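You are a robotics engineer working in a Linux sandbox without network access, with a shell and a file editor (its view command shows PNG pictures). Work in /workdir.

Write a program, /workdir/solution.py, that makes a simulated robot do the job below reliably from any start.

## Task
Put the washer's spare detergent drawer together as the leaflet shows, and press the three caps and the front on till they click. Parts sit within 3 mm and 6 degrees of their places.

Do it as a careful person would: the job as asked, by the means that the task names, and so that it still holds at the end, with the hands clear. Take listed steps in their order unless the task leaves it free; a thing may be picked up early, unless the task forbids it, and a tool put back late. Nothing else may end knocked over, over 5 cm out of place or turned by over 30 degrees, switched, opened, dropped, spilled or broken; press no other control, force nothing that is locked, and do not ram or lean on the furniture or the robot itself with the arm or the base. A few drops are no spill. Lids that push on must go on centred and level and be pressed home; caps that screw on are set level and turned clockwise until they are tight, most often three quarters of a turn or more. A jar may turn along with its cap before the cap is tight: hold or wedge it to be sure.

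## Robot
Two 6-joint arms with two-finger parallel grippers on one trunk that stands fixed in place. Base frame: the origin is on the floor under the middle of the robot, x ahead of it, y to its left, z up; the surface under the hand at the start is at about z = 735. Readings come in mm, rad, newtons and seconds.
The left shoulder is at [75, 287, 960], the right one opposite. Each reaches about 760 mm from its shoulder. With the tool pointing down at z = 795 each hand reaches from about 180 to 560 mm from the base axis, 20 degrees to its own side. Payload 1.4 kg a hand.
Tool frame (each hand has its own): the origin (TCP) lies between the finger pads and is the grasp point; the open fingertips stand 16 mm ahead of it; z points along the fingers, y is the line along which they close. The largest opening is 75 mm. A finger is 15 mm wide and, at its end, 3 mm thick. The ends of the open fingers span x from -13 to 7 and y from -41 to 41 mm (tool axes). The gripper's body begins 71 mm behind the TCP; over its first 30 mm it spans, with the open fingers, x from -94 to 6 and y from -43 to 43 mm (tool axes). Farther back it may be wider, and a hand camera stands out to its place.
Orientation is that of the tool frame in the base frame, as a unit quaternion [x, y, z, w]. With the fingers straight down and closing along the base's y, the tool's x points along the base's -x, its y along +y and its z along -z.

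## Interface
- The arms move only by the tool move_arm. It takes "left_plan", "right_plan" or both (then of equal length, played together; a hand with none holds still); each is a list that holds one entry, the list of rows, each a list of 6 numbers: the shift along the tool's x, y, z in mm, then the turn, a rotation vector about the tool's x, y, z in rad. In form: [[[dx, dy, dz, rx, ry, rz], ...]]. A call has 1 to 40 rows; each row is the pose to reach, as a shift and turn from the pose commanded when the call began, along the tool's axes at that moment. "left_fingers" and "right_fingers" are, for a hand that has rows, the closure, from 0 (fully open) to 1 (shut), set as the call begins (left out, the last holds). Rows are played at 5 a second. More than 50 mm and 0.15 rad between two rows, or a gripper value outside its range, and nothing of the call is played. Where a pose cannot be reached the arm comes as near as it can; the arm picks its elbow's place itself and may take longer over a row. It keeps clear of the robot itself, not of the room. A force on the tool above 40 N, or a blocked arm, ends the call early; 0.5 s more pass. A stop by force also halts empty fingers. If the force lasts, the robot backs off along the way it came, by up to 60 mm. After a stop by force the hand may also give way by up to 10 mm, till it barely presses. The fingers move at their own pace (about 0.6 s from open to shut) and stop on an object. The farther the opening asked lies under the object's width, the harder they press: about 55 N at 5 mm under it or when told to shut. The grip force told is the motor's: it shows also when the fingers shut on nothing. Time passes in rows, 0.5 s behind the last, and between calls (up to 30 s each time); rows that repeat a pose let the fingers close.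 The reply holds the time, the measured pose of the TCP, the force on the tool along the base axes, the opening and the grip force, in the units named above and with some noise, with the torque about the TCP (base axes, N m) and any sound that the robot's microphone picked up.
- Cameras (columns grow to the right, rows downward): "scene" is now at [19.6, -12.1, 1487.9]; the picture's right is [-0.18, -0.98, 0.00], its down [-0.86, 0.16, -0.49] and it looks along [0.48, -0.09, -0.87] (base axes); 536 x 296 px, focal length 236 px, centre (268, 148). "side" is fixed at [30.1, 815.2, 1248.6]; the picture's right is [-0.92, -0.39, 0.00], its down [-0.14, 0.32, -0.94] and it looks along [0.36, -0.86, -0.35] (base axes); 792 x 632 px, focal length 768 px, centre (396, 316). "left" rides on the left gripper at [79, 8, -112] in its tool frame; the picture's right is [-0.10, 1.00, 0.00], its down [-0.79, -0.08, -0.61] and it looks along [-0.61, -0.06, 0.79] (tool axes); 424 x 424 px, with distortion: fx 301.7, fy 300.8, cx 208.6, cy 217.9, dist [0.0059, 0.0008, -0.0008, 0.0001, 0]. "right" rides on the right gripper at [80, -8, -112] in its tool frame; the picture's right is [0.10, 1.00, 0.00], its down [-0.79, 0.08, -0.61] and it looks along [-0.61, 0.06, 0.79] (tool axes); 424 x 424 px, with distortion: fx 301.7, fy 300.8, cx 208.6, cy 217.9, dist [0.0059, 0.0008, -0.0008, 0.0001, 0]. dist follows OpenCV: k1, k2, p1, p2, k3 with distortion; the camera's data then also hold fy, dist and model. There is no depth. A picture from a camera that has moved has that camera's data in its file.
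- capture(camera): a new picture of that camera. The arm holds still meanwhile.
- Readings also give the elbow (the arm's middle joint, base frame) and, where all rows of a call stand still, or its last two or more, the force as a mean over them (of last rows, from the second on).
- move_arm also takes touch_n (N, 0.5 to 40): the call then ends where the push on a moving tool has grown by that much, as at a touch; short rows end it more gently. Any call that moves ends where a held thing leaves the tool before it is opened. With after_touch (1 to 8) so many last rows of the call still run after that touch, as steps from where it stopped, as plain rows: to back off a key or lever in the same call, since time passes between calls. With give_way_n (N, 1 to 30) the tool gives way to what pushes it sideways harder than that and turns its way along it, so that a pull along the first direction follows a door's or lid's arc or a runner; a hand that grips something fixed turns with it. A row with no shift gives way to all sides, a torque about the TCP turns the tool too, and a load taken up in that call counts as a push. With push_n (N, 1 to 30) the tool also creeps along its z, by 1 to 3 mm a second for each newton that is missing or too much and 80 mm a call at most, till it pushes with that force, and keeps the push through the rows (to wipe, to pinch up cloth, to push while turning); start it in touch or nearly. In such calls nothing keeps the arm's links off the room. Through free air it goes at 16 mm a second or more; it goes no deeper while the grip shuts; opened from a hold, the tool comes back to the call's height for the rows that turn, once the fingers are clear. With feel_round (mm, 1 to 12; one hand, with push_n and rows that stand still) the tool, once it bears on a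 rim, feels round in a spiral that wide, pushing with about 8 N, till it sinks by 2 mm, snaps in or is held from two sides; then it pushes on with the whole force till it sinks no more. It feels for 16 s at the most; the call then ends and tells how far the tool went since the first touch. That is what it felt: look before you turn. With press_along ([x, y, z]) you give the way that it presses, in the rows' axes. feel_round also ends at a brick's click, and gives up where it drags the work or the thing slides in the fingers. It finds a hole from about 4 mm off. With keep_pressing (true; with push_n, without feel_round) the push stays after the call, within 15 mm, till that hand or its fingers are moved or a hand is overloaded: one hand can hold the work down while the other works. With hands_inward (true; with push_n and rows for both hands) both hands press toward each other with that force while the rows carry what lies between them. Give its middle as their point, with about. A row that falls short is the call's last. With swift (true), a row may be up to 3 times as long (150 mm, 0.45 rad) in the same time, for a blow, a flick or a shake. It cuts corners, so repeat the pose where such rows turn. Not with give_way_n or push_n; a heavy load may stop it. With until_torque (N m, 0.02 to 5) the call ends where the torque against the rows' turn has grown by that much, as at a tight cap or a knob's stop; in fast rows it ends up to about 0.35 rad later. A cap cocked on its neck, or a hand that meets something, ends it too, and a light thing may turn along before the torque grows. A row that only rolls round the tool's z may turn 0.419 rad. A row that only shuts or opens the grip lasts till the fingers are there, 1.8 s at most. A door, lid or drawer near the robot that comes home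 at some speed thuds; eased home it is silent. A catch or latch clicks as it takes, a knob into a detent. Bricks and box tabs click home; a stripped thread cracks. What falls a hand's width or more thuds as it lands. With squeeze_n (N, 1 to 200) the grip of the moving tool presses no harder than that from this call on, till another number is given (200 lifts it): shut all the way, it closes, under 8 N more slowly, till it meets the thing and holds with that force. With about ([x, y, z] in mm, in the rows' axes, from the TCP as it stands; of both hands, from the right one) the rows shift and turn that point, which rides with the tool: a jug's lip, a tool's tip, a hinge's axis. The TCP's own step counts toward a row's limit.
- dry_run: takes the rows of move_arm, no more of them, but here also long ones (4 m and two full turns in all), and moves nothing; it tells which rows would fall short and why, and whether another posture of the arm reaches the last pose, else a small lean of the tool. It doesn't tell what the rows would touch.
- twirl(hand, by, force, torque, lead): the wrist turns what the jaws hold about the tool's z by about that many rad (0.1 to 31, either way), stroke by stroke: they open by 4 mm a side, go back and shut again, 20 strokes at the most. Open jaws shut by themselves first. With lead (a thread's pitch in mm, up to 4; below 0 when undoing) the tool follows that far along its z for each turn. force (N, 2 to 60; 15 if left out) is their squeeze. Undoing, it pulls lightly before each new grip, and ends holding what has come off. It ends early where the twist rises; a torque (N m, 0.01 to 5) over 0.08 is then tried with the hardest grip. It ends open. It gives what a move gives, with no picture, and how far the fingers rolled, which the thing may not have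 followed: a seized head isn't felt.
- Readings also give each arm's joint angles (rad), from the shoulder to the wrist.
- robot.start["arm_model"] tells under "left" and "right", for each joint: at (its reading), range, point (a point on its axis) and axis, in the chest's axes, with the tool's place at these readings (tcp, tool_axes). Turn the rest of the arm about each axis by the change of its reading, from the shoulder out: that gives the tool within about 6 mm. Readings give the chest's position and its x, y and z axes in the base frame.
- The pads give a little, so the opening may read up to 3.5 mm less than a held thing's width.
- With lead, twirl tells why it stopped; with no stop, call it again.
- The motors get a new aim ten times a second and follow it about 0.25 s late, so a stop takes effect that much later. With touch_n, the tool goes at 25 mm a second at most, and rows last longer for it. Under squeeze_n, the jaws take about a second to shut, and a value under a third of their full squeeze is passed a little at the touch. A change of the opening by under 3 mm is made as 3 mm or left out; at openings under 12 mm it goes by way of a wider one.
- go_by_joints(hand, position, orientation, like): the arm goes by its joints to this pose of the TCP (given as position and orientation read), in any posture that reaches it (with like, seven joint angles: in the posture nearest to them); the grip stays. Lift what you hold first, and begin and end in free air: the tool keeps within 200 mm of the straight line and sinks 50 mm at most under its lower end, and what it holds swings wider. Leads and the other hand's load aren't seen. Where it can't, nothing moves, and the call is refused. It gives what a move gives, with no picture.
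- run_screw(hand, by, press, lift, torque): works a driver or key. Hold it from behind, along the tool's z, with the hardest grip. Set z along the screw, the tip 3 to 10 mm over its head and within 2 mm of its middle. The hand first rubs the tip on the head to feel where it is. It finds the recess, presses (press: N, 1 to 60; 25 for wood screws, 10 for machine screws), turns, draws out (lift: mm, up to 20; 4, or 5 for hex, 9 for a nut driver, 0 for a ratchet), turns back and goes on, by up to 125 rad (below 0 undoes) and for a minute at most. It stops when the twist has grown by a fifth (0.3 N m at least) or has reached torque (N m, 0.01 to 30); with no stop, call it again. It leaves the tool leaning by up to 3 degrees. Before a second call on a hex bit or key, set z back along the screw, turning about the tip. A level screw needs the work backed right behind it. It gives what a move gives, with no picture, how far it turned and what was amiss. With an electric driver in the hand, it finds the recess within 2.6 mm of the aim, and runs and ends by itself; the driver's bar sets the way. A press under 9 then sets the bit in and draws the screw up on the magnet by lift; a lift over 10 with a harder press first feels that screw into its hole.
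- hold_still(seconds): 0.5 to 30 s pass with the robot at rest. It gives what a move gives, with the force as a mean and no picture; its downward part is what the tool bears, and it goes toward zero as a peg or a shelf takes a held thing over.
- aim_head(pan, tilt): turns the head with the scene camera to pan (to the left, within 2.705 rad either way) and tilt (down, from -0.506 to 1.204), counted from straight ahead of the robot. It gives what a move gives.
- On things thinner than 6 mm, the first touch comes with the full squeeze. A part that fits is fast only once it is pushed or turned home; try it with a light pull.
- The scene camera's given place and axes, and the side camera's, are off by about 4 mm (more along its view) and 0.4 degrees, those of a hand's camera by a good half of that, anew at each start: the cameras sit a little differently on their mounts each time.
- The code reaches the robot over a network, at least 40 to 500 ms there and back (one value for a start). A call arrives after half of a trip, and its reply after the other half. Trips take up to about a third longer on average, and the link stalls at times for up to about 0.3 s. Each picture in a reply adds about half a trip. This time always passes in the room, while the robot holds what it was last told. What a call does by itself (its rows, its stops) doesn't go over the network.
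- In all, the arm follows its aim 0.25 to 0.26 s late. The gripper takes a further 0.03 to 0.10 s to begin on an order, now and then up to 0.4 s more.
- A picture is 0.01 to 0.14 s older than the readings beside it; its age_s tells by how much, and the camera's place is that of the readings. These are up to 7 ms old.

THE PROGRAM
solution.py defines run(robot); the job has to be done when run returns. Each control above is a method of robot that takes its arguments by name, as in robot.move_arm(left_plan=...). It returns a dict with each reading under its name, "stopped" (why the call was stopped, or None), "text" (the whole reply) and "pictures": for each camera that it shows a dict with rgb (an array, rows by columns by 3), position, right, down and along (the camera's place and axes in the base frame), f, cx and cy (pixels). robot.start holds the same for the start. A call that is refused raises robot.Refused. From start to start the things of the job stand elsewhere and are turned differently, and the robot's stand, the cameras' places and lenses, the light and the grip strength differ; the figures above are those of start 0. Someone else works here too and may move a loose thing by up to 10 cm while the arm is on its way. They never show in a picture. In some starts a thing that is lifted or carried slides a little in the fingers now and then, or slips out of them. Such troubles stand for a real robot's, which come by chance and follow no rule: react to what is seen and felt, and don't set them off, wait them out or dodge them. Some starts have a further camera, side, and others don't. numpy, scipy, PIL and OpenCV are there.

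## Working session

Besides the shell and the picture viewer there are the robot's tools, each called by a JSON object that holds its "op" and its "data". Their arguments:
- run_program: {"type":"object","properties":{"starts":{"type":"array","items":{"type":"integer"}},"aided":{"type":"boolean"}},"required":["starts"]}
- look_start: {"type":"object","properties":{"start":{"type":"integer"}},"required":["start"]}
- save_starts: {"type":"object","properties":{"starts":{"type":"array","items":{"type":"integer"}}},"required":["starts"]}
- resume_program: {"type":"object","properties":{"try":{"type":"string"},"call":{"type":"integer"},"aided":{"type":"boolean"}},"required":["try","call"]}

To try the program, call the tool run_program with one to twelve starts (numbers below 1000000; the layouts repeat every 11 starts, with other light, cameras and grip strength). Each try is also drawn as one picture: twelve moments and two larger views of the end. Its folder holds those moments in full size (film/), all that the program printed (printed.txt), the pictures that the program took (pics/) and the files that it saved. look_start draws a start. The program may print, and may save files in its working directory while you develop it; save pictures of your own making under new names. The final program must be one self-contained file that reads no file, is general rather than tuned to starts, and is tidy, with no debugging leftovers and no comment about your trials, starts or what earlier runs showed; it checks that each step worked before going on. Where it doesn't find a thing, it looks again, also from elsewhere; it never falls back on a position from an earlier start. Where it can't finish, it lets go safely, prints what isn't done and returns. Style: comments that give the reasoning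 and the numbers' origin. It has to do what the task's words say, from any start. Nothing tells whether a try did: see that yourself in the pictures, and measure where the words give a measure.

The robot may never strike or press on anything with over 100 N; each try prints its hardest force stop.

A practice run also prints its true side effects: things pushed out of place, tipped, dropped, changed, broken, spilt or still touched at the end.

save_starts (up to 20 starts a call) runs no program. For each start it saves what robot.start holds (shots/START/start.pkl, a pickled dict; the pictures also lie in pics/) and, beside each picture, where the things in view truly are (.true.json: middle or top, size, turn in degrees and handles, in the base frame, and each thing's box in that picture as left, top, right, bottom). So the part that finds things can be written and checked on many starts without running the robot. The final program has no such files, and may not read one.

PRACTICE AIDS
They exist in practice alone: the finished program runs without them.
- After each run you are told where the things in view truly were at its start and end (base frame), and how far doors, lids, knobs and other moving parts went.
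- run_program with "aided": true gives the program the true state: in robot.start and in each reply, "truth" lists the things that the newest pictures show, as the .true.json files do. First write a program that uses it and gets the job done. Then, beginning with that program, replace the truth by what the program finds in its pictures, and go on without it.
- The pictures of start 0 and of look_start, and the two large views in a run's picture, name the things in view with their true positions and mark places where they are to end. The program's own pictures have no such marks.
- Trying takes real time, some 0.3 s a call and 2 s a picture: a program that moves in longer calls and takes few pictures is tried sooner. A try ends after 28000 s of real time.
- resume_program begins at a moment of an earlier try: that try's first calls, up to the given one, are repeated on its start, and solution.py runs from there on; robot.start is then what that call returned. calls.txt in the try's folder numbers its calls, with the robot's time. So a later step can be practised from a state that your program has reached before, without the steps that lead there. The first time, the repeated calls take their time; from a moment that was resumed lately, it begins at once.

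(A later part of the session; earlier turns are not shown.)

```bash
cd /workdir && cat src/70_plan.py
```

```text
# ---------------------------------------------------------------- planning

HOVER = 45.         # how far a hand stands off before it grips, and lifts after
HOP = 12.           # the cost of one more pick and place, against that of awkward grips
ROOMY = 150.        # a gap beyond which more room is of no use
Hop = namedtuple('Hop', 'cost arm grip number symmetry end last')


@lru_cache
def hand_balls(width):
    """The hand as balls (x, y, z, radius); farther from the tips they have more margin."""
    balls = [(x, y, -86, 23) for x, y in zip(*grid((-79, -44, -9), (-45, -15, 15, 45)))]
    balls += [(-44, 0, -120, 40), (-44, 0, -166, 48), (40, 0, -105, 23), (80, 0, -111, 32)]     # wrist, camera
    for z in (14.5, 9, 2, -6, -15, -25, -36, -48, -60):
        least, thick = (np.interp(-z, -FINGER[:, 0], FINGER[:, k]) for k in (1, 2))
        for x in np.linspace(least + thick / 2, 5.5 - thick / 2, 2 + int((5.5 - least) / (8 + thick))):
            balls += [(x, side * (width + thick) / 2, z, thick / 2 + (30 - z) / 18) for side in (-1, 1)]
    return np.array(balls)


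def load_balls(thing, pose=frame()):
    """A thing's bounding box as a lattice of small balls."""
    spans = [np.linspace(-half, half, 2 + int(half / 10)) for half in thing.shape.half]
    return np.insert(carry(pose, thing.shape.middle + np.transpose(grid(*spans))), 3, 0, axis=1)


def lookup(chart, points):
    """A map over PLAN at these points."""
    cells = np.clip((points[..., :2] - PLAN[0]) / CELL + 0.5, 0, np.subtract(PLAN_SIZE, 1)).astype(int)
    return chart[cells[..., 0], cells[..., 1]]


def box_distance(points, half):
    beyond = np.abs(points) - half
    return norm(np.maximum(beyond, 0), axis=-1) + np.minimum(beyond.max(-1), 0)


def trunk_distance(points):
    """The plate that carries the arms ends at x = 135, z = 895; the robot keeps 3 cm off it."""
    return norm(np.maximum(points[..., ::2] - (135, 895), 0), axis=-1) - 30


def gaps(scene, poses, balls, ignore=(), hollow=False):
    """The least distance from these balls, at each pose, to anything. Ignoring the board
    ignores the table as well. Things count as solid boxes unless `hollow` is set."""
    things = [(inverse(t.pose), t.shape) for t in scene.things if t.known and t not in ignore]
    span = norm(balls[:, :3], axis=1).max() + ROOMY
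    found = [np.zeros(0)]
    for first in range(0, len(poses), 500):
        some = poses[first:first + 500]
        points = carry(some, balls[:, :3])
        z = points[..., 2]
        # Laundry and other strange things are taken to be 11 cm high.
        gap = np.hypot(lookup(scene.room, points), np.maximum(z - TABLE_TOP - 110, 0))
        gap = np.minimum(gap, trunk_distance(points))
        if scene.board not in ignore:
            gap = np.minimum(gap, z - TABLE_TOP)
        for into, shape in things:
            near = norm(carry(into, some[:, :3, 3]) - shape.middle, axis=1) < span + norm(shape.half)
            local = carry(into, points[near])
            distance = box_distance(local - shape.middle, shape.half)
            if hollow:
                close = distance - balls[:, 3] < 6
                distance[close] = np.min([box_distance(local[close] - middle, half) for middle, half in shape.boxes], 0)
            gap[near] = np.minimum(gap[near], distance)
        found.append(np.minimum((gap - balls[:, 3]).min(1), ROOMY))
    return np.concatenate(found)


def route(scene, arm, goal, width):
    """Joint angles on the way to `goal`, drawn up and in no farther than is needed."""
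    balls = hand_balls(round(width))
    if arm.held:
        balls = np.vstack([balls, load_balls(arm.held, arm.held.local)])
    ways = []
    for lift in (0, 0.15, 0.3, 0.5, 0.75, 1):
        raised = [q + lift * (HIGH - q) * (0, 1, 1, 1, 1, 0) for q in (arm.q, goal)]
        way = densify([arm.q, *raised, goal])
        poses = arm.true_pose(way)
        gap = gaps(scene, poses, balls, [arm.held])
        # Under way the arm strays by up to 2 cm; near the ends it is slow and strays less.
        allowed = [gap[end] - 4 + 0.25 * norm(poses[:, :3, 3] - poses[end, :3, 3], axis=1) for end in (0, -1)]
        ways.append(((gap - np.minimum(np.minimum(*allowed), 30)).min(), way))
        if ways[-1][0] >= 0:
            break
    return max(ways, key=lambda entry: entry[0])[1]


def reach_costs(arm, tools):
    """What these tool poses cost an arm: leaning is imprecise, and so is a joint near its end."""
    q = arm.solve(np.array([tools, tools @ shift(z=-HOVER), shift(z=HOVER) @ tools]))
    slack = arm.slack(q).min(0) / DEG
    lean = np.arccos(np.clip(-tools[..., 2, 2], -1, 1)) / DEG
    # Farther than 20 cm over to the other side, the forearm nears the other arm's base.
    own_side = tools[..., 1, 3] * np.sign(arm.base[1]) > -200
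    # The robot guards its trunk by the poses as they are read.
    bulk = hand_balls(0)[:16]
    clear = (trunk_distance(carry(arm.forward(q), bulk[:, :3])) > bulk[:, 3]).all((0, -1))
    return np.where((slack > 3) & own_side & clear, (lean / 25) ** 2 + np.maximum(15 - slack, 0) / 4, np.inf)


def openings(scene, grip, tools, ignore):
    """The gaps round the hand when it is about to grip, and how wide it opens for that: in a tight
    spot only 4 mm a side, which counts as 3 mm less room."""
    widths = np.array([grip.opening, min(grip.width + 8, FULL_WIDTH)])
    found = np.array([gaps(scene, tools, hand_balls(width), ignore, True) for width in widths])
    found[1] = np.minimum(found[1], 5) - 3
    for gap, width in zip(found, widths):
        # A wall between a fingertip and the part would be pinched along with it.
        swept = np.array([(0, side * y, 13, 0) for side in (-1, 1) for y in np.arange(grip.width / 2 + 1, width / 2 + 1, 1.5)])
        free = gap > -4
        gap[free] = np.where(gaps(scene, tools[free], swept, ignore, True) > 0, gap[free], -np.inf)
    return found.max(0), widths[found.argmax(0)]


def grip_costs(scene, part, grips, poses, ignore, purpose):
    """The cost of each grip by (pose, arm, grip), and the number of the symmetry that gives it.
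    The purpose is to 'pick' a part, to 'place' it or to 'seat' it."""
    costs = np.full((len(poses), 2, len(grips), len(part.symmetries)), np.inf)
    for number, grip in enumerate(grips):
        tools = poses[:, None] @ part.symmetries @ grip.tool
        lean = np.arccos(np.clip(-tools[..., 2, 2], -1, 1)) / DEG
        # Leaning over a divider's slot, the hand would meet the shell's walls.
        upright = lean < (35 if purpose == 'seat' and part in scene.dividers else 56)
        if not upright.any():
            continue
        tools, lean = tools[upright], lean[upright]
        cost = np.array([reach_costs(arm, tools) for arm in scene.arms])
        reached = np.isfinite(cost).any(0)
        if purpose == 'pick':
            gap = openings(scene, grip, tools[reached], ignore)[0]
        else:
            width = round(grip.width + 8) if purpose == 'seat' else grip.opening
            gap = gaps(scene, tools[reached], hand_balls(width), ignore)
        # The balls are stouter than the hand, so a small overlap is at worst a light touch.
        cost[:, reached] += np.where(gap > -4, np.maximum(6 - gap, 0) + 6 * np.maximum(-gap, 0), np.inf)
        # A part goes into its seat best with its plain grip and the fingers straight down.
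        cost += 20 * grip.cost + lean / 2 if purpose == 'seat' else grip.cost
        for side in 0, 1:
            costs[:, side, number][upright] = cost[side]
    return costs.min(-1), costs.argmin(-1)


def pick_costs(scene, part, ignore=()):
    """The cost by (arm, grip) of picking a part where it is, and the symmetries for that."""
    costs, turns = grip_costs(scene, part, part.grips, part.pose[None], (part, *ignore), 'pick')
    return costs[0] + 6 * part.failures, turns[0]


def seat_costs(scene, part, seats):
    return grip_costs(scene, part, part.grips, seats, scene.parts, 'seat')[0]


def spare_places(scene, part, rests):
    """Resting poses at the roomiest spots within easy reach: to the left, middle and right."""
    x, y = grid(np.arange(260, 501, 20.), np.arange(-460, 461, 20.))
    spots = frame(place=np.c_[x, y, scene.level(x, y) + 15])
    size = norm(np.sort(part.shape.half)[1:])
    room = gaps(scene, spots, np.zeros((1, 4)), (part, scene.board))
    if part is not scene.shell:
        room = np.minimum(room, box_distance(carry(inverse(scene.site), spots[:, :3, 3]), (150, 75, 99)))
    level = (np.abs(scene.inside_board(x, y)) > size + 5) & (lookup(scene.top, spots[:, :3, 3]) > size + 15)
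    # Both arms can lean and turn the hand most freely about 33 cm from their bases.
    merit = np.where(level & (room > size + 15), room - 0.3 * np.abs(np.hypot(x - 60, np.abs(y) - 300) - 330), -np.inf)
    places = []
    for zone in (y > 100, np.abs(y) <= 100, y < -100):
        for _ in range(4):
            best = np.where(zone, merit, -np.inf).argmax()
            if zone[best] and np.isfinite(merit[best]):
                zone = zone & (np.hypot(x - x[best], y - y[best]) > 70)
                places += [part.resting(rest, x[best], y[best], scene.level(x[best], y[best]), yaw * DEG)
                           for rest in rests for yaw in range(0, 360, 15 if part is scene.front else 30)
                           if abs(rest[2, 2]) < 0.9 or yaw < 360 / len(part.symmetries)]
    return np.reshape(places, (-1, 4, 4))


def plan(scene, part, goals, prices=0., host=None, extra=None):
    """The first hop of the cheapest chain of picks and places that takes a part to one of
    `goals`. These are its seat if `host` is given; `extra` adds costs by (arm, grip) to the last hop."""
    if not len(goals):
        return Hop(np.inf, *[None] * 5, False)
    grips, numbers = part.grips, np.arange(len(part.grips))
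    if part.parent in scene.arms:
        # The grip that it has, as the pictures show it, is one more grip and the only one to begin with.
        arm = part.parent
        grips, numbers = [*grips, grips[arm.grip]._replace(tool=inverse(part.local))], [*numbers, arm.grip]
        start, symmetry = np.full((2, len(grips)), np.inf), np.zeros((2, len(grips)), int)
        start[arm.number, -1] = 0
    else:
        start, symmetry = pick_costs(scene, part)
        for side, arm in enumerate(scene.arms):
            # A hand that is already there is left there, unless another grip is clearly better.
            tools = part.pose @ part.symmetries[symmetry[side]] @ [grip.tool for grip in grips]
            start[side] += 1.5 * np.minimum(norm(arm.solve(tools) - arm.q, axis=1) / (45 * DEG), 1)
    ignore, purpose = ((part, scene.shell, host), 'seat') if host else ((part,), 'place')
    costs, turns = grip_costs(scene, part, grips, goals, ignore, purpose)
    if extra is not None:
        costs += extra[:, numbers]
    ends, values = goals, np.zeros(len(goals)) + prices
    if (start + (costs + values[:, None, None]).min(0)).min() > HOP and np.isfinite(start).any():
        places = spare_places(scene, part, part.rests[:part.steady])
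        more = grip_costs(scene, part, grips, places, (part,), 'place')
        ends, costs, turns = (np.concatenate(pair) for pair in zip((goals, costs, turns), (places, *more)))
        values = np.r_[values, np.full(len(places), np.inf)]
        for _ in range(5):
            onward = (costs + values[:, None, None]).min(0)[:, :len(part.grips)] + 6 * part.failures
            values[len(goals):] = HOP + (more[0][..., :len(part.grips)] + onward).min((1, 2))
    total = start + costs + values[:, None, None]
    end, side, grip = np.unravel_index(total.argmin(), total.shape)
    return Hop(total.min(), scene.arms[side], grips[grip], numbers[grip], part.symmetries[symmetry[side, grip]],
               ends[end] @ part.symmetries[turns[end, side, grip]], end < len(goals) and total.min() < np.inf)


def shell_sites(scene):
    """Level places for the drawer that lie lengthwise between the arms, with what each costs,
    and for each the loose parts that are in the way."""
    x, y, yaw = grid(np.arange(240, 421, 10.), np.arange(-60, 61, 20.), np.r_[-120:-59:5, 60:121:5] * DEG)
    poses = frame(rz(yaw), np.c_[x, y, scene.level(x, y)])
    outline = np.vstack([load_balls(scene.shell), load_balls(scene.front, scene.front.seat)])
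    points = carry(poses, outline[outline[:, 2] < 3, :3])
    inside = scene.inside_board(points[..., 0], points[..., 1])
    # The front reaches down to 2 mm over the table, so it has to keep off the board's edge as well.
    level = ((inside.min(1) > 0) | (inside.max(1) < -10)) & (lookup(scene.top, points).min(1) > 5)
    prices = np.abs(x - 300) / 20 + np.abs(y) / 20 + np.abs(np.cos(yaw)) * 4
    prices = (prices + np.maximum(18 - np.abs(inside).min(1), 0))[level]
    poses = poses[level]
    fixed = gaps(scene, poses, outline, (scene.board, *scene.parts))
    loose = [part for part in scene.parts[1:] if part.known and part.parent is None]
    near = [gaps(scene, poses, outline, [t for t in scene.things if t is not part]) for part in loose]
    near = np.reshape(near, (len(loose), len(poses))).T
    crowding = near < np.minimum(fixed, 25)[:, None]
    prices += np.maximum(30 - fixed, 0) + 2 * HOP * crowding.sum(1)
    order = np.array([i for i in np.argsort(prices) if fixed[i] > 8][:120], int)
    poses, prices, crowding = poses[order], prices[order], crowding[order]
    for part in (*scene.dividers, *scene.inserts, scene.front):
        if not part.done:
            # A divider can't stand on the table, so its first grip has to serve for its slot too.
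            start = np.minimum(pick_costs(scene, part, [scene.shell])[0], 200 if part.parent in scene.stands else HOP)
            prices += np.minimum((start + seat_costs(scene, part, poses @ part.seat)).min((1, 2)), 200)
    order = np.argsort(prices)
    return poses[order], prices[order], [list(itertools.compress(loose, row)) for row in crowding[order]]


def ledges(scene, divider):
    """Poses in which a divider slants by 25 degrees with its foot against the board's edge, where
    there is room to raise it, and what each costs."""
    half, feet = scene.board.shape.half, []
    for quarter in range(4):
        across, along = half[quarter % 2], half[1 - quarter % 2]
        feet += [scene.board.pose @ frame(rz(quarter * 90 * DEG)) @ shift(-across - 1.4, y)
                 for y in np.arange(40 - along, along - 39, 20)]
    feet = np.array(feet)
    room = gaps(scene, feet, np.array([(0, 0, 40, 30), (-45, 0, 40, 30)]), (divider, scene.board))
    # It ends with the fingers straight down over the edge, the camera to either side.
    ends = [feet @ frame(DOWN @ rz(roll), 55 * Z) for roll in (0, np.pi)]
    prices = np.min([reach_costs(arm, tools) for arm in scene.arms for tools in ends], 0) + np.maximum(40 - room, 0) / 4
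    fit = (room > 10) & np.isfinite(prices) & (lookup(scene.top, (feet @ shift(x=-60))[:, :3, 3]) > 0)
    return feet[fit] @ frame(ry(-65 * DEG), 1.2 * Z), prices[fit]


def vantages(scene, point, distance, width=FULL_WIDTH, leans=(0, 15, 30, 45), ignore=()):
    """Ways to point a hand at a place from this far off, as (cost, arm, joint angles)."""
    found = []
    roll, lean = grid(np.arange(0, 360, 30) * DEG, np.array(leans) * DEG)
    for arm in scene.arms:
        bearing = np.arctan2(*(point - arm.base)[1::-1])
        tools = frame(rz(bearing) @ ry(-lean) @ DOWN @ rz(roll), point) @ shift(z=-distance)
        q = arm.solve(tools)
        fit = (arm.slack(q) > 5 * DEG) & (gaps(scene, tools, hand_balls(width), ignore) > 10)
        costs = (lean / (25 * DEG)) ** 2 + np.maximum(15 - arm.slack(q) / DEG, 0) / 4
        costs += max(-point[1] * np.sign(arm.base[1]), 0) / 100
        found += [(cost, arm, angles) for cost, angles in zip(costs[fit], q[fit])]
    return sorted(found, key=lambda entry: entry[0])
```

```bash
cd /workdir && sed -n 1,330p src/60_things.py
```

```text
# ------------------------------------------------------------------ things

TABLE_TOP, BOARD_TOP = 735., 744.
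STANDS = (275, -65), (335, -65)             # where the dividers' stands are fixed on the board
PEGS = (275, 25), (335, 25), (-305, 30)     # and the pegs for the caps


def grips(middle, half, closing, width, opening, depth, cost=0., turns=range(-180, 180, 15), heading=-Z, sink=0., rock=0.5):
    """Grips on a face with this middle and half size, `width` thick along `closing`.

    The fingers point along `heading`, turned about `closing` by each of `turns` (degrees),
    and their tips reach `depth` past the face's border; from there they feel their way down
    by up to `sink`. The part may tip toward one finger by `rock` degrees.
    """
    for angle, y in itertools.product(turns, (closing, -closing)):
        z = turn(closing * angle * DEG) @ heading
        border = np.min(np.divide(half, np.abs(z) + 1e-9))
        tool = frame(np.transpose([np.cross(y, z), y, z]), middle - z * (border - depth + FINGER[0, 0]))
        yield Grip(tool, width, opening, cost, sink, rock)


Grip = namedtuple('Grip', 'tool width opening cost sink rock')
LEANS = range(-45, 46, 15)
TAB = 29.4


def shell_grips():
    """Walls near the middle are pinched; the outer one serves once the pockets are filled."""
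    walls = ((-6, .5, 25), Y, 0), ((-43.5, 30, 25), X, 1), ((31.5, 30, 25), X, 1), ((-12, -61, 25), Y, 3)
    return [grip for place, across, cost in walls for grip in grips(place, 10, across, 3, 22, 20, cost, LEANS)]


def insert_grips():
    """Across its 56 mm it goes into the shell; the other grips only turn it over or fetch it."""
    middle, half = (0, 0, 22.9), (35.2, 28, 22.9)
    return [*grips(middle, half, Y, 56, 75, 16), *grips(middle, half, X, 70.4, 75, 16, 16),
            *grips(middle, half, Z, 45.7, 70, 16, 2, heading=X),
            *grips((33.8, 0, 35), 10.7, X, 2.8, 20, 19, 1, LEANS),
            *grips((0, 26.6, 35), 10.7, Y, 2.8, 18, 19, 1, LEANS)]


def cap_grips():
    """By its head; by its tube or its two ends to fetch one that lies awkwardly."""
    return [*grips((0, 0, 40.2), 1.6, Y, 23.6, 42, 9.6, 0, [*range(-135, 136, 15), -50, 50], rock=5),
            *grips((0, 0, 12), 8.75, Y, 17.5, 34, 14, 2, [*range(-135, -44, 15), *range(45, 136, 15)]),
            *grips((0, 0, 20.9), 11.8, Z, 41.8, 62, 15, 2, [0], X)]


def divider_grips():
    """By the tab's faces. One that has fallen is taken by its faces wherever they stand free, or
    by two edges; those are so thin that the fingertips go down till they touch what it lies on."""
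    found = [*grips((0, 0, 44), 12, X, 2.7, 22, 19, 0, LEANS), *grips((0, 0, 48), 8, Y, TAB, 48, 16, 1, (-20, 0, 20))]
    found += grips((0, 0, 16), (1, 28.4, 16), X, 2.7, 22, 16, 2, range(60, 301, 30))
    edges = [((0, 0, 44), Y, TAB, 1), ((0, 0, 9), Y, 56.8, 4), ((0, 0, 23), Y, 56.8, 4), ((0, 0, 28), Z, 55.9, 4)]
    edges += [((0, side * 22.5, 16), Z, 31.7, 6) for side in (-1, 1)]
    for middle, closing, width, cost in edges:
        for angle in LEANS:
            found += grips(middle, 0, closing, width, width + 18, -3, cost + abs(angle) / 10, [angle], X, 9, 5)
    return found


def front_grips():
    """From above it is held at y = -30, where the inner finger ends over the open channel. The
    other grips turn it over: by its corners, and across its height from before or behind."""
    found = [*grips((0, -30, 46), 6.7, X, 26.6, 54, 10, 0, (-30, -15, 0, 15, 30))]
    for side in (-1, 1):
        found += grips((0, side * 60, 42), 11, X, 26.6, 54, 22, 1, [-side * a for a in (15, 30, 45, 60, 75)])
        found += grips((0, side * 63, 9), 9, X, 26.6, 54, 18, 2, [side * a for a in (15, 30, 45, 60)], Z)
        found += grips((6, side * 25, 26.4), 7.3, Z, 52.7, 75, 17, 1, range(-60, 61, 15), -X)
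        found += grips((8, side * 30, 26.4), 0, Z, 52.7, 75, 0, 2, [side * a for a in (0, 15, 30, 45, 60)], X)
    return found


# A seat leaves under 1 mm of play a side, and the arm is sure only to 2 mm. So a part is tipped
# and held off to one side (`clear`) till its lowest `corner` is past the rim; then it is led to the
# other side (`snug`), where the rim lines it up. Its last edge is `lead` mm above that corner.
Hook = namedtuple('Hook', 'corner tip clear snug lead')


def hooks(corners, degrees, clear):
    """Hooks that tip a part toward each of these corners; `clear` counts toward the corner too.
    Leaning on the rim with 5 mm of command gives about 1 N, too little to move the shell."""
    ways = [unit(np.sign(np.round(corner, 3))) for corner in corners]
    return [Hook(np.array(corner, float), degrees * DEG * np.cross(Z, way), clear * way, -5 * np.sign(clear) * way, 0)
            for corner, way in zip(corners, ways)]


# The front's cheeks pass the shell by only 1.7 mm, so one of them goes down first, along with the
# plate. The tongue, 19.5 mm higher, comes last; by then the plate bears on the end wall.
FRONT_HOOKS = [Hook(-5 * X + 64.2 * way, 6 * DEG * np.cross(Z, way), 3 * X + 4.5 * way, -5 * X - 4.5 * way, 19.5)
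               for way in (Y, -Y)]


def upward(direction):
    return align(direction, Z) if direction[2] > -1 else rx(np.pi)


class Thing(Node):
    """A part. `ups` are those of its own directions that can point up when it rests: it is
    laid out on one of the first `usual` and set down on one of the first `steady` of them.
    `fold` counts the turns about its z that leave it the same."""

    def __init__(self, belief, name, solids, colour, ups=(Z,), usual=1, steady=1, fold=1, grips=(), spacing=3.):
        super().__init__(belief)
        self.steady = steady
        self.weight = 0.        # N
        self.name, self.colour, self.solids = name, colour, solids
        self.shape = self.figure = Shape(solids, spacing)       # its figure takes in the parts that sit in it
        self.rests = [upward(up) for up in ups]
        self.ways = self.rests[:usual], self.rests[usual:]
        self.size = np.sqrt(np.prod(np.sort(self.shape.half)[1:]))      # half its width as it shows from above
        self.symmetries = frame(rz(np.arange(fold) * 2 * np.pi / fold))
        self.grips = [grip for grip in grips if self.takes(grip)]
        self.failures = np.zeros((2, len(self.grips)))     # by arm and grip
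        self.known = False      # whether it has been found
        self.sharp = False      # whether a hand camera has seen how it lies
        self.snaps = False      # whether it has yet to snap in
        self.done = False
        self.host = self.seat = self.entry = self.stop = self.hooks = self.crown = None
        self.in_shell = frame()
        self.source = None      # where it was last picked up

    def belongs(self, host, seat, entry, hooks, crown, stop=0., snaps=False):
        """Its place in `host` when it is home, how far above that it meets the host's rim, how it
        gets past that, the spot on it that is pressed, and how high it stays unless pressed."""
        self.host, self.seat, self.entry, self.hooks = host, shift(*seat), entry, hooks
        self.crown, self.stop, self.snaps = np.array(crown, float), stop, snaps
        self.in_shell = host.in_shell @ self.seat

    def offset(self):
        """How far it is from home (mm) and how far it is turned from it (degrees)."""
        poses = inverse(self.seat) @ self.seen_from(self.host)[0] @ self.symmetries
        return min(to_step(poses), key=lambda step: norm(step[3:])) / spreads(1, 1)

    def sit(self, height, doubt):
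        """Takes it to be in its seat, about this high; the seat's play is all that it can be off."""
        self.put(self.host, self.seat @ shift(z=height), spreads((0.5, 0.5, doubt), 0.6))

    def sound(self, *rims):
        """Learns from a held part's coming to rest at one of these heights over its seat. The camera
        can't tell how far off the part is along its line of sight; this does."""
        step = min(np.subtract(rims, self.offset()[2]), key=abs)
        LOG('   sounded', round(step, 1))  # DEV
        if abs(step) < 6:
            self.loosen(spreads((abs(step), 0, abs(step)), 0))
            self.belief.measure(self.seen_from(self.host)[1][2], step, 0.7)

    @property
    def seated(self):
        """Whether it is in its seat, or so far in that pressing will bring it home."""
        offset = self.offset()
        return self.known and norm(offset[:2]) < 3.5 and -4 < offset[2] < self.entry - 3 and norm(offset[3:]) < 11

    def lose(self, place):
        """Forgets where it is, but for a guess at a place on the table."""
        self.put(None, shift(*place, BOARD_TOP), spreads(30, 30))
        self.known = self.sharp = False

    def takes(self, grip):
        """Whether the fingers stay clear of the part's other walls, open and nearly shut."""
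        return not any(self.shape.holds(carry(grip.tool @ shift(x, 0, z), finger_shape(width).point)).any()
                       for width in (grip.width + 2, grip.opening) for x, z in ((0, 0), (-2, 2), (2, 2)))

    def resting(self, rest, x, y, level, yaw):
        """Poses in which the thing rests with its middle over (x, y)."""
        origin = -rest @ self.shape.middle * (1, 1, 0) - Z * (self.shape.corners @ rest[2]).min()
        return frame(rz(yaw), np.stack(np.broadcast_arrays(x, y, level), -1)) @ frame(rest, origin)

    def breadth(self, poses):
        """How much of it a camera sees at these poses in its frame, against its broadest side."""
        facing = np.abs(unit(poses[..., None, :3, 3]) @ poses[..., :3, :3])[..., 0, :]
        return facing @ unit(1 / self.shape.half)

    @property
    def centre(self):
        return carry(self.pose, self.shape.middle[None])[0]


@lru_cache
def finger_shape(width):
    return Shape(finger_solids(width), 2., creases=False)


class Scene:
    """Where the things are, as far as the cameras have shown."""

    def __init__(self, robot):
        self.robot = robot
        self.belief = belief = Belief()
        self.arms = [Arm(robot, side, belief) for side in ('left', 'right')]
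        self.head = Camera(belief, Node(belief), frame(), spreads((3, 3, 5), 0.4))
        colours = {'green': GREEN, 'yellow': YELLOW, 'blue': BLUE}
        lying = np.array([np.cos(4.5 * DEG), 0, np.sin(4.5 * DEG)])     # a cap's head props it up
        self.board = Thing(belief, 'board', BOARD, WOOD, spacing=10)
        self.shell = Thing(belief, 'shell', shell_solids(), WHITE, grips=shell_grips(), spacing=4)
        self.front = Thing(belief, 'front', front_solids(), WHITE, (Z, X, Y, -Y, -X, -Z), 2, 4, 1, front_grips())
        self.inserts = [Thing(belief, name + ' insert', insert_solids(colour), colour, (Z, X, Y, -Z), 1, 3, 2,
                              insert_grips()) for name, colour in colours.items()]
        self.caps = [Thing(belief, name + ' cap', cap_solids(colour), colour, (Z, lying, -Z), 2, 2, 24, cap_grips(), 2)
                     for name, colour in colours.items()]
        self.dividers = [Thing(belief, name + ' divider', DIVIDER, GREY, (X,), 1, 1, 2, divider_grips(), 2)
                         for name in ('first', 'second')]
        for divider, x in zip(self.dividers, SLOTS):
            divider.belongs(self.shell, (x, -30.25, FLOOR), 32, hooks([28.4 * Y, -28.4 * Y], 8, -2), (0, 0, 55.9))
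        for insert, cap in zip(self.inserts, self.caps):
            insert.belongs(self.shell, (POCKETS[insert.colour], 30.75, 3.35), 31.65,
                           hooks(box(-35.2, 35.2, -28, 28, 0, 0)[::2], 8, -3.2), (0, 0, 38.8), 24)
            cap.belongs(insert, (0, 0, 18), 20.8, hooks(5.3 * rz(np.arange(8) * 45 * DEG) @ X, 12, 2), (0, 0, 41.8), snaps=True)
        # The 4 mm slot between the front's plate and tongue is 7 mm behind its middle.
        self.front.belongs(self.shell, (125.5, 0, 2), 13.5, FRONT_HOOKS, (-7.5, 0, 52.7), snaps=True)
        self.shell.weight, self.front.weight = 2.6, 0.9
        self.stands = [Thing(belief, 'stand', STAND, WOOD) for _ in STANDS]
        self.pegs = [Thing(belief, 'peg', PEG, WOOD) for _ in PEGS]
        self.leaflet = Thing(belief, 'leaflet', LEAFLET, PRINT, spacing=10)
        # In this order each thing can be told from what is left unexplained by those before it.
        self.parts = [self.shell, *self.inserts, self.front, *self.caps, *self.dividers]
        self.things = [self.board, self.leaflet, *self.stands, *self.pegs, *self.parts]
        self.top = self.room = np.full(PLAN_SIZE, 1000.)        # maps over PLAN
        self.site = frame()             # where the drawer is put together

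    def take_stock(self):
        """Fits of the shell go astray by a wall's thickness once parts hide it, so those that are
        home become part of its figure."""
        solids = [(carry(part.in_shell, corners), colour) for part in self.parts[1:] if part.done
                  for corners, colour in part.solids]
        self.shell.figure = Shape(self.shell.solids + solids, 4)

    # Taking pictures

    def photograph(self, arm):
        view = View(self.robot.capture(camera=arm.side)['pictures'][arm.side], arm.camera)
        view.free[305:] = 0     # the gripper's body
        for corners, _ in finger_solids(arm.width):
            view.free &= 1 - view.silhouette(corners, inverse(arm.camera.local))
        view.free = cv2.erode(view.free, np.ones((7, 7), np.uint8))
        return view

    def calibrate(self, arm):
        """Finds the camera's colour cast from the table, and how it sits on the hand from the
        outline of the open fingers."""
        view = View(self.robot.capture(camera=arm.side)['pictures'][arm.side], arm.camera)
        view.free[200:] = 0
        balanced = view.balance(PLAN[(np.minimum(self.top, self.room).ravel() > 30) & (self.inside_board(*PLAN.T) < -30)])
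        view.free[:255] = 1
        guess = inverse(arm.camera.local)
        fingers, spread = finger_shape(FULL_WIDTH), np.diag(spreads(2.5, 0.2) ** 2)
        starts = view.slide(fingers, [guess], 18)[:1]
        pose, share, _ = view.fit(fingers, starts[0][1], guess, spread, reaches=(8, 6, 4, 3, 2, 2))
        if share > 0.5:
            arm.camera.put(arm, inverse(pose), spreads(0.5, 0.2))
        return share > 0.5 and balanced

    def overview(self, pan=0., tilt=0.95):
        self.robot.aim_head(pan=pan, tilt=tilt)
        picture = self.robot.capture(camera='scene')['pictures']['scene']
        self.head.parent.local = camera_pose(picture)
        return View(picture, self.head)

    # Finding things in them

    def company(self, view, thing, pose):
        """The things that may hide this one at `pose`, as (shape, pose in the camera's frame)."""
        into, company = inverse(view.camera.pose), []
        here = unit(carry(into @ pose, thing.figure.middle[None])[0])
        for other in self.things[1:]:
            there = carry(into, other.centre[None])[0]
            near = norm(np.cross(here, there)) < norm(thing.figure.half) + norm(other.shape.half) + 30
            if other.known and other is not thing and near and not (other.done and thing is self.shell):
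                company.append((other.shape, into @ other.pose))
        return company

    def best_fit(self, view, thing, trials, others):
        """Fits from each (start, guess, spread); gives the best as (score, pose, information)."""
        best = -np.inf, None, None
        for start, guess, spread in trials:
            pose, share, information = view.fit(thing.figure, start, guess, spread, others, (6, 4, 3, 2, 2))
            step = to_step(inverse(guess) @ pose)
            score = (share * view.agreement(thing.figure, pose, others)
                     - 0.003 * step @ np.linalg.solve(spread, step))
            if score > best[0]:
                best = score, pose, information
        return best

    def fit_near(self, view, thing, guess, spread, others):
        """The best fit among the poses that this forecast allows."""
        pixel = norm(guess[:3, 3]) / view.focal[0]
        reach = int(np.clip(3 * np.sqrt(spread.diagonal()[:3].max()) / pixel, 4, 60))
        starts = guess @ to_pose(SAMPLES[:4 + min(reach, 20)] @ np.linalg.cholesky(spread).T)
        starts = [guess] + [pose for _, pose in view.slide(thing.figure, starts, reach, others)[:3]]
        return self.best_fit(view, thing, [(start, guess, spread) for start in starts], others)

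    def follow(self, view, thing, least=0.35):
        """Looks for a thing where it is believed to be, and learns from it. None if out of sight."""
        guess, slope = thing.seen_from(view.camera)
        others = self.company(view, thing, thing.pose)
        if view.faces(thing.figure, guess, others)[2] < 0.2:
            return None
        # A held thing shows the same way in every picture, so the errors don't average out, and its
        # six or so looks together count as one. Only a divider, edge-on, shows too little to spare any.
        held = isinstance(thing.parent, Arm)
        repeated = held and thing not in self.dividers
        # Any fit may be off by 0.15 pixels. Its distance rests on the thing's size in the picture,
        # and from view to view light and blur move that by most of a pixel.
        middle = carry(guess, thing.figure.middle[None])[0]
        pixel = norm(middle) / view.focal[0]
        ray = middle @ guess[:3, :3] * (0 if repeated else 0.7) * pixel / np.median(thing.figure.half)
        spread = slope @ self.belief.covariance @ slope.T + block_diag(
            EYE * (0.15 * pixel) ** 2 + np.outer(ray, ray), EYE * (0.05 * DEG) ** 2)
        score, pose, information = self.fit_near(view, thing, guess, spread, others)
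        FOLLOWED(self, view, thing, score, guess, pose)  # DEV
        # It may have slid in the fingers or been nudged; that is believed if it fits clearly better.
        if view.camera is not self.head and (held or score < 0.55) and not (thing.host and thing.parent is thing.host):
            astray = thing.parent.slippage if held else self.doubt(thing, 6, 5)
            wider = spread + thing.noise(astray)
            fit = self.fit_near(view, thing, guess, wider, others)
            if fit[0] > max(least, score + (0.25 if repeated else 0.05)):
                thing.loosen(astray)
                spread, (score, pose, information) = wider, fit
                LOG('      ASTRAY'); FOLLOWED(self, view, thing, score, guess, pose)  # DEV
        if score > least:
            self.belief.learn(slope, spread, to_step(inverse(guess) @ pose), information, 0.15 if repeated else 1)
        return bool(score > least)

    def check_front(self, view):
        """The front's outline suits it just as well when it is turned over; the handle tells."""
        front = self.front
        guess, others = front.seen_from(view.camera)[0], self.company(view, front, front.pose)
        middle = front.shape.middle * Z
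```

```bash
cd /workdir && sed -n 331,580p src/60_things.py; cat dev/e2.py
```

```text
        twins = frame(turn(np.pi * np.eye(4, 3, -1)), middle) @ frame(place=-middle)
        fits = [self.fit_near(view, front, guess @ twin, np.diag(spreads(3, 3) ** 2), others) for twin in twins]
        scores = [score * (0.75 + 0.25 * view.marking(front.shape, pose, others)) for score, pose, _ in fits]
        LOG('      twins', np.round(scores, 2))  # DEV
        if max(scores) > scores[0] + 0.07:
            front.attach(None, twins[np.argmax(scores)])
            front.loosen(spreads(3, 3))
            self.follow(view, front, 0.)

    def expected(self, view, but):
        """For each colour, the pixels where other known things account for it; and their edges."""
        into = inverse(view.camera.pose)
        colours, edges = view.render([(t.shape, into @ t.pose) for t in self.things if t.known and t is not but])
        return np.moveaxis(ALIKE[colours], -1, 0), edges

    def level(self, x, y):
        """The height of the table or board at these places."""
        if not self.board.known:
            return np.full(np.shape(x), TABLE_TOP)
        return np.where(self.inside_board(x, y) > 0, BOARD_TOP, TABLE_TOP)

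    def inside_board(self, x, y):
        """How far places lie inside the board's outline."""
        flat = (np.stack([x, y], -1) - self.board.pose[:2, 3]) @ self.board.pose[:2, :2]
        return (self.board.shape.half[:2] - np.abs(flat)).min(-1)

    def from_above(self, view, image, height):
        """A picture's values at the cells of PLAN, taken at this height."""
        pixels = view.project(carry(inverse(view.camera.pose), np.c_[PLAN, np.ones(len(PLAN)) * height]))
        return (view.read(image, pixels) * view.shows(pixels)).reshape(PLAN_SIZE).astype(np.float32)

    def patches(self, view, thing, clues, lift, within, apart):
        """Places, the likeliest first, where these clues make a patch of the thing's size when
        seen from above; with `apart`, one that stands out from its surroundings."""
        patch = self.from_above(view, clues, self.level(*PLAN.T) + lift) * (self.top > 0)
        patch = blur(patch, 0.6 * thing.size / CELL) - apart * blur(patch, 1.5 * thing.size / CELL)
        patch.flat[norm(PLAN - thing.centre[:2], axis=1) > within] = 0
        while patch.max() > 0.01:
            spot = PLAN[patch.argmax()]
            patch.flat[norm(PLAN - spot, axis=1) < 1.3 * thing.size] = 0
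            yield spot

    def hunt(self, view, thing, ways, least, within=np.inf):
        """Searches a picture for a thing that rests on the table, up to `within` mm from where it
        was. `ways` are lists of its rests, the likelier first. Gives the pose or None."""
        view = view.toned_down(0.8 * self.expected(view, thing)[0])
        spots = self.patches(view, thing, view.colours[thing.colour], thing.shape.half.min(), within, True)
        yaws = np.arange(-120, -59, 4) if thing is self.board else np.arange(0, 360, 15 if thing.size < 80 else 7.5)
        best = least, None
        for rests, (x, y) in itertools.product(filter(len, ways), itertools.islice(spots, 4)):
            if best[1] is not None and best[0] > 0.55:
                break
            poses = [thing.resting(rest, x, y, self.level(x, y), yaw * DEG) for rest in rests
                     for yaw in yaws if abs(rest[2, 2]) < 0.9 or yaw < 360 / len(thing.symmetries)]
            found = self.try_poses(view, thing, poses, rests)
            # An odd way of lying has to fit clearly better than a likelier one.
            if found[0] > best[0] + 0.03 * (best[1] is not None):
                best = found
        LOG('      hunt', thing.name, round(best[0], 2), best[1] is not None)  # DEV
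        return best

    def try_poses(self, view, thing, poses, rests):
        """The best fit near any of these resting poses, as (score, pose)."""
        camera = view.camera.pose
        others = self.company(view, thing, poses[0])
        reach = int((0.7 * thing.size + 12) * view.focal[0] / norm(poses[0][:3, 3] - camera[:3, 3]))
        # Sliding ignores perspective, so the best poses are set down anew and slid again.
        for keep in 8, 6, 4:
            found = view.slide(thing.figure, inverse(camera) @ poses, reach, others)
            poses = [self.settled(thing, camera @ pose, rests) for _, pose in found[:keep]]
            poses, reach = np.reshape(poses, (-1, 4, 4)), reach // 2 + 2
        spread = self.doubt(thing, 30, 20) + spreads(2, 0.3)
        trials = [(pose, pose, thing.noise(spread, camera @ pose)) for pose in inverse(camera) @ poses]
        score, pose, _ = self.best_fit(view, thing, trials, others)
        if pose is None:
            return 0., None
        score *= min(view.faces(thing.figure, pose, others)[2] / 0.5, 1)
        # A piece of a shirt has more of its colour all round it.
        outside = cv2.distanceTransform(1 - view.silhouette(thing.figure.corners, pose), cv2.DIST_L2, 3)
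        ring = view.colours[thing.colour][(outside > 2) & (outside < 7)]
        return score * (1 - ring.sum() / max(len(ring), 1)), camera @ pose

    def tumbles(self, view, part, clues):
        """Poses, in the camera's frame, in which a fallen part might explain these clues; the best
        80 of some thousand chance ones, each slid to where it suits best."""
        into, found = inverse(view.camera.pose), []
        # Many land nearly upright, and the broad shell always does. The others may also have any
        # other turn; each lies within about 15 degrees of a sample.
        count = 1 if len(part.symmetries) > 2 else 3
        turns = turn(RANDOM.normal(size=(120 * count, 3)) * 12 * DEG) @ rz(np.arange(0, 360, 3 / count) * DEG)
        if part is not self.shell:
            turns = np.concatenate([turns, Rotation.random(400 * count, RANDOM).as_matrix()])
        for x, y in itertools.islice(self.patches(view, part, clues, 20, NEARBY, False), 3):
            # Most reach down to the table or the shell's floor, a few lie on the shell's rim.
            poses = np.array([into @ part.resting(axes, x, y, self.level(x, y) + 3 + 30 * RANDOM.random() ** 3, 0.)
                              for axes in turns])
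            reach = int((0.7 * part.size + 8) * view.focal[0] / norm(poses[0, :3, 3]))
            slid = view.slide(part.figure, poses[part.breadth(poses) > 0.3], reach, leeway=4)
            # Chance alone scores 0.8; what is more than that counts by the area that bears it out.
            found += [((score - 0.8) * np.sqrt(part.breadth(pose)), pose) for score, pose in slid]
        return [pose for _, pose in ranked(found)[:80]]

    def rummage(self, view, part, likely):
        """Searches a picture for a part that has fallen and may lean on anything, and tries the
        `likely` poses too. Gives the best fits as (score, pose)."""
        camera, shape = view.camera.pose, part.figure
        colours, rims = self.expected(view, part)
        # A part shows by its colour where that isn't expected, and by edges that are new.
        clues = np.tensordot(ALIKE[part.colour], view.colours, 1) * (
            0.3 * (1 - colours[part.colour]) ** 2 + view.contours.max(0) * (1 - rims))
        view = view.toned_down(0.25 * colours, 0.7 * rims)

        def judge(pose, reaches=(8, 6, 4, 3)):
            others = self.company(view, part, camera @ pose)
            pose, share, _ = view.fit(shape, pose, pose, np.diag(spreads(5, 12) ** 2), others, reaches)
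            corners = carry(camera @ pose, shape.corners)
            low = corners[:, 2].min() - self.level(*corners.mean(0)[:2])
            # What is seen edge-on or in part fits by chance too easily; nothing floats or sinks in.
            trust = min(part.breadth(pose) / 0.5, 1) * min(view.faces(shape, pose, others)[2] / 0.8, 1)
            trust *= np.exp(-((low - np.clip(low, -2, 40)) / 8) ** 2)
            return trust * share * (0.3 + 0.7 * view.agreement(shape, pose, others)), pose

        def varied(pose, change):
            return judge(pose @ frame(place=shape.middle) @ change @ frame(place=-shape.middle))

        likely = [judge(inverse(camera) @ pose) for pose in likely]
        fits = ranked([*map(judge, self.tumbles(view, part, clues)), *likely])
        for _ in range(2):
            fits = ranked(fits + [varied(pose, to_pose(RANDOM.normal(size=6) * spreads(3, 12)))
                                  for _, pose in fits[:5] for _ in range(6)])
        # A boxy part has much the same outline when it lies on another side, but other faces are plain.
        flips = [frame(flip) for flip in Rotation.create_group('O').as_matrix()
                 if np.abs(np.abs(flip) @ shape.half - shape.half).max() < 0.4 * shape.half.max()]
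        twins = ranked([varied(pose, flip) for _, pose in fits[:1] for flip in flips])
        fits = [judge(pose, (3, 2, 2)) for _, pose in fits[:5] + twins[:10] + likely]
        fits = [(score * view.plainness(shape, pose, self.company(view, part, camera @ pose)), camera @ pose)
                for score, pose in fits]
        LOG('      rummage', part.name, np.round([score for score, _ in fits], 2))  # DEV
        return fits

    def adopt(self, view, thing, pose, resting=True):
        """Takes a thing to be at a pose that a search gave, if there is one."""
        if pose is None:
            return False
        thing.put(None, self.settled(thing, pose) if resting else pose,
                  self.doubt(thing, 8, 5) if resting else spreads(8, 12))
        thing.known, thing.sharp = True, view.camera is not self.head
        self.follow(view, thing, 0.)
        return True

    def search(self, view, part):
        """Seeks a part near where it was, however it lies. Fits that are right score over 0.55
        on the open table, and over 0.3 among other things."""
        score, pose = self.hunt(view, part, part.ways, 0.2, NEARBY)
        if score > 0.55:
            return self.adopt(view, part, pose)
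        likely = [pose] * (pose is not None) + [part.pose] * part.known
        # One that was lost over its seat may have fallen in.
        if part.host and part.host.done and norm(part.offset()[:2]) < NEARBY:
            likely += [part.host.pose @ part.seat @ shift(z=z) for z in np.linspace(0, part.entry - 4, 4)]
        # Lying plainly on the table is the likelier, so that counts a third more.
        fits = [(score * (3 + self.rests(part, pose)), pose) for score, pose in self.rummage(view, part, likely)
                if score > 0.3]
        if not fits:
            return False
        pose = ranked(fits)[0][1]
        self.adopt(view, part, pose, self.rests(part, pose))
        if part.host and part.host.done and part.seated:
            part.sit(max(part.offset()[2], 0), 4)
            self.follow(view, part, 0.)
        return True

    def doubt(self, thing, across, yaw):
        """Spreads of a resting pose. Small things may be propped on the board's 9 mm edge."""
        height, tilt = (0.4, 0.15) if thing in (self.board, self.shell) else (4, 5)
        return spreads((across, across, height), (tilt, tilt, yaw))

    def survey(self, view):
        """The first search: the table, the board with what is fixed on it, then the parts."""
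        view.balance(PLAN[(np.abs(PLAN - (425, 0)) < (225, 450)).all(1)])
        self.map_table(view)
        if not self.adopt(view, self.board, self.hunt(view, self.board, self.board.ways, 0.2)[1]):
            return False
        # The leaflet leans back 20 cm behind the board's middle, square to the table.
        self.leaflet.put(None, frame(ry(30 * DEG), self.board.pose[:3, 3] + 200 * X), spreads((20, 20, 0.5), (0.1, 1, 4)))
        self.leaflet.known = True
        self.follow(view, self.leaflet, 0.2)
        for fixture, (x, y) in zip(self.stands + self.pegs, STANDS + PEGS):
            fixture.put(self.board, shift(x, y, BOARD_TOP - TABLE_TOP), spreads(2, 0.5))
            fixture.known = True
        for divider, stand in zip(self.dividers, self.stands):
            divider.put(stand, frame(), spreads(0.5, 0.7))
            divider.known = True
        for part in self.parts[:-2]:
            self.adopt(view, part, self.hunt(view, part, part.ways[:1], 0.2)[1])
        self.map_obstacles(view)
        SEEN(self, view)  # DEV
        return True

    def map_table(self, view):
        """Notes how far inside the table's top each place is; the top is the outline of the
        largest patch of its colour."""
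        bare = self.from_above(view, view.colours[TABLE], TABLE_TOP) > 0.5
        _, patches, sizes, _ = cv2.connectedComponentsWithStats(bare.astype(np.uint8))
        cells = np.argwhere(patches == 1 + sizes[1:, cv2.CC_STAT_AREA].argmax())[:, ::-1]
        top = cv2.fillConvexPoly(np.zeros(PLAN_SIZE, np.uint8), cv2.convexHull(cells), 1)
        # Beyond x = 760 nothing is in reach.
        top = cv2.erode(top, np.ones((3, 3))) * (PLAN[:, 0] < 760).reshape(PLAN_SIZE)
        self.top = cv2.distanceTransform(top, cv2.DIST_L2, 5) * CELL

    def map_obstacles(self, view):
        """Notes how far each place is from anything that is neither bare table nor a known thing."""
        into = inverse(view.camera.pose)
        known = sum(view.silhouette(t.shape.corners, into @ t.pose) for t in self.things if t.known)
        # The table looks green where it is in deep shadow.
        harmless = view.colours[TABLE] + view.colours[GREEN] + cv2.dilate(known, np.ones((5, 5)))
        foreign = (self.from_above(view, harmless, TABLE_TOP) < 0.5).astype(np.uint8)
        # Nearer than x = 225 the picture shows the floor and the plate that carries the arms.
        foreign *= (PLAN[:, 0] > 225).reshape(PLAN_SIZE)
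        foreign = cv2.morphologyEx(foreign, cv2.MORPH_OPEN, np.ones((5, 5)))
        self.room = cv2.distanceTransform(1 - foreign, cv2.DIST_L2, 5) * CELL

    def rests(self, part, pose):
        """Whether a part at this pose lies level on the table."""
        rest, middle = self.settled(part, pose), part.shape.middle[None]
        level = ((pose @ part.symmetries)[:, 2, :3] @ rest[2, :3]).max() > np.cos(6 * DEG)
        return bool(level and norm(carry(rest, middle) - carry(pose, middle)) < 7)

    def settled(self, thing, pose, rests=None):
        """The resting pose that comes nearest to this one."""
        pose = pose @ thing.symmetries
        rest, pose = max(itertools.product(thing.rests if rests is None else rests, pose),
                         key=lambda pair: pair[0][2] @ pair[1][2, :3] - 1e-6 * norm(pair[1] - pose[0]))
        x, y, _ = carry(pose, thing.shape.middle[None])[0]
        level = TABLE_TOP if thing is self.board else self.level(x, y)
        spin = pose[:3, :3] @ rest.T
        return thing.resting(rest, x, y, level, np.arctan2(spin[1, 0] - spin[0, 1], spin[0, 0] + spin[1, 1]))


CELL = 5.
PLAN = np.transpose(grid(np.arange(100, 900, CELL), np.arange(-900, 900, CELL)))    # the table, from above
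PLAN_SIZE = 160, 360
NEARBY = 130.       # how far round a place a hand camera searches
RANDOM = np.random.default_rng(0)
SAMPLES = RANDOM.normal(size=(24, 6)) * np.sign(np.arange(24))[:, None]


# experiment: lets parts go at random moments
import random
P_DROP = 0.6
class Dropper(Recorder):
    job = None; at = {}; seen = set()
    def __getattr__(s, name):
        call = Recorder.__getattr__(s, name)
        if name != 'move_arm': return call
        def move(**args):
            side = 'left' if 'left_plan' in args else 'right'
            arm = s.job.arms[side == 'right']; part = arm.held
            if part is None: return call(**args)
            if part.name not in s.seen:
                s.seen.add(part.name)
                if random.random() < (0.3 if part.name == 'shell' else P_DROP): s.at[part.name] = DEV.clock + random.uniform(0.8, 15)
            rows = args[side + '_plan'][0]; when = s.at.get(part.name, 1e9)
            if DEV.clock + len(rows) / 5 + 0.5 < when: return call(**args)
            del s.at[part.name]
            k = int(np.clip((when - DEV.clock) * 5, 1, len(rows)))
            call(**{side + '_plan': [rows[:k]]})
            call(**{side + '_plan': [[[0] * 6] * 4], side + '_fingers': max(0, 1 - (arm.width + 8) / 75)})
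            r = dict(call(**{side + '_plan': [[[0] * 6] * 6], side + '_fingers': 1}))
            LOG('DROPPED', part.name, r[side + '_position'], 'width', r[side + '_width'])
            r['stopped'] = 'forced drop'
            return r
        return move
def assemble(self):
    scene = self.scene
    self.begin()
    tries = dict.fromkeys(scene.parts, 0)
    for step in [scene.shell], scene.dividers, scene.inserts, scene.caps, [scene.front]:
        while left := [part for part in step if not part.done and tries[part] < 6 and (part.host is None or part.host.done)]:
            bear(self.advance, left, tries)
Job.assemble = assemble
def run(robot):
    try:
        r = Dropper(robot); r.job = Job(r); r.job.work()
    except Exception: LOG(traceback.format_exc()); print("CRASH", traceback.format_exc().splitlines()[-1])
    LOG('END cpu %.0f real %.0f' % (time.process_time(), time.time() - DEV.t0))
```

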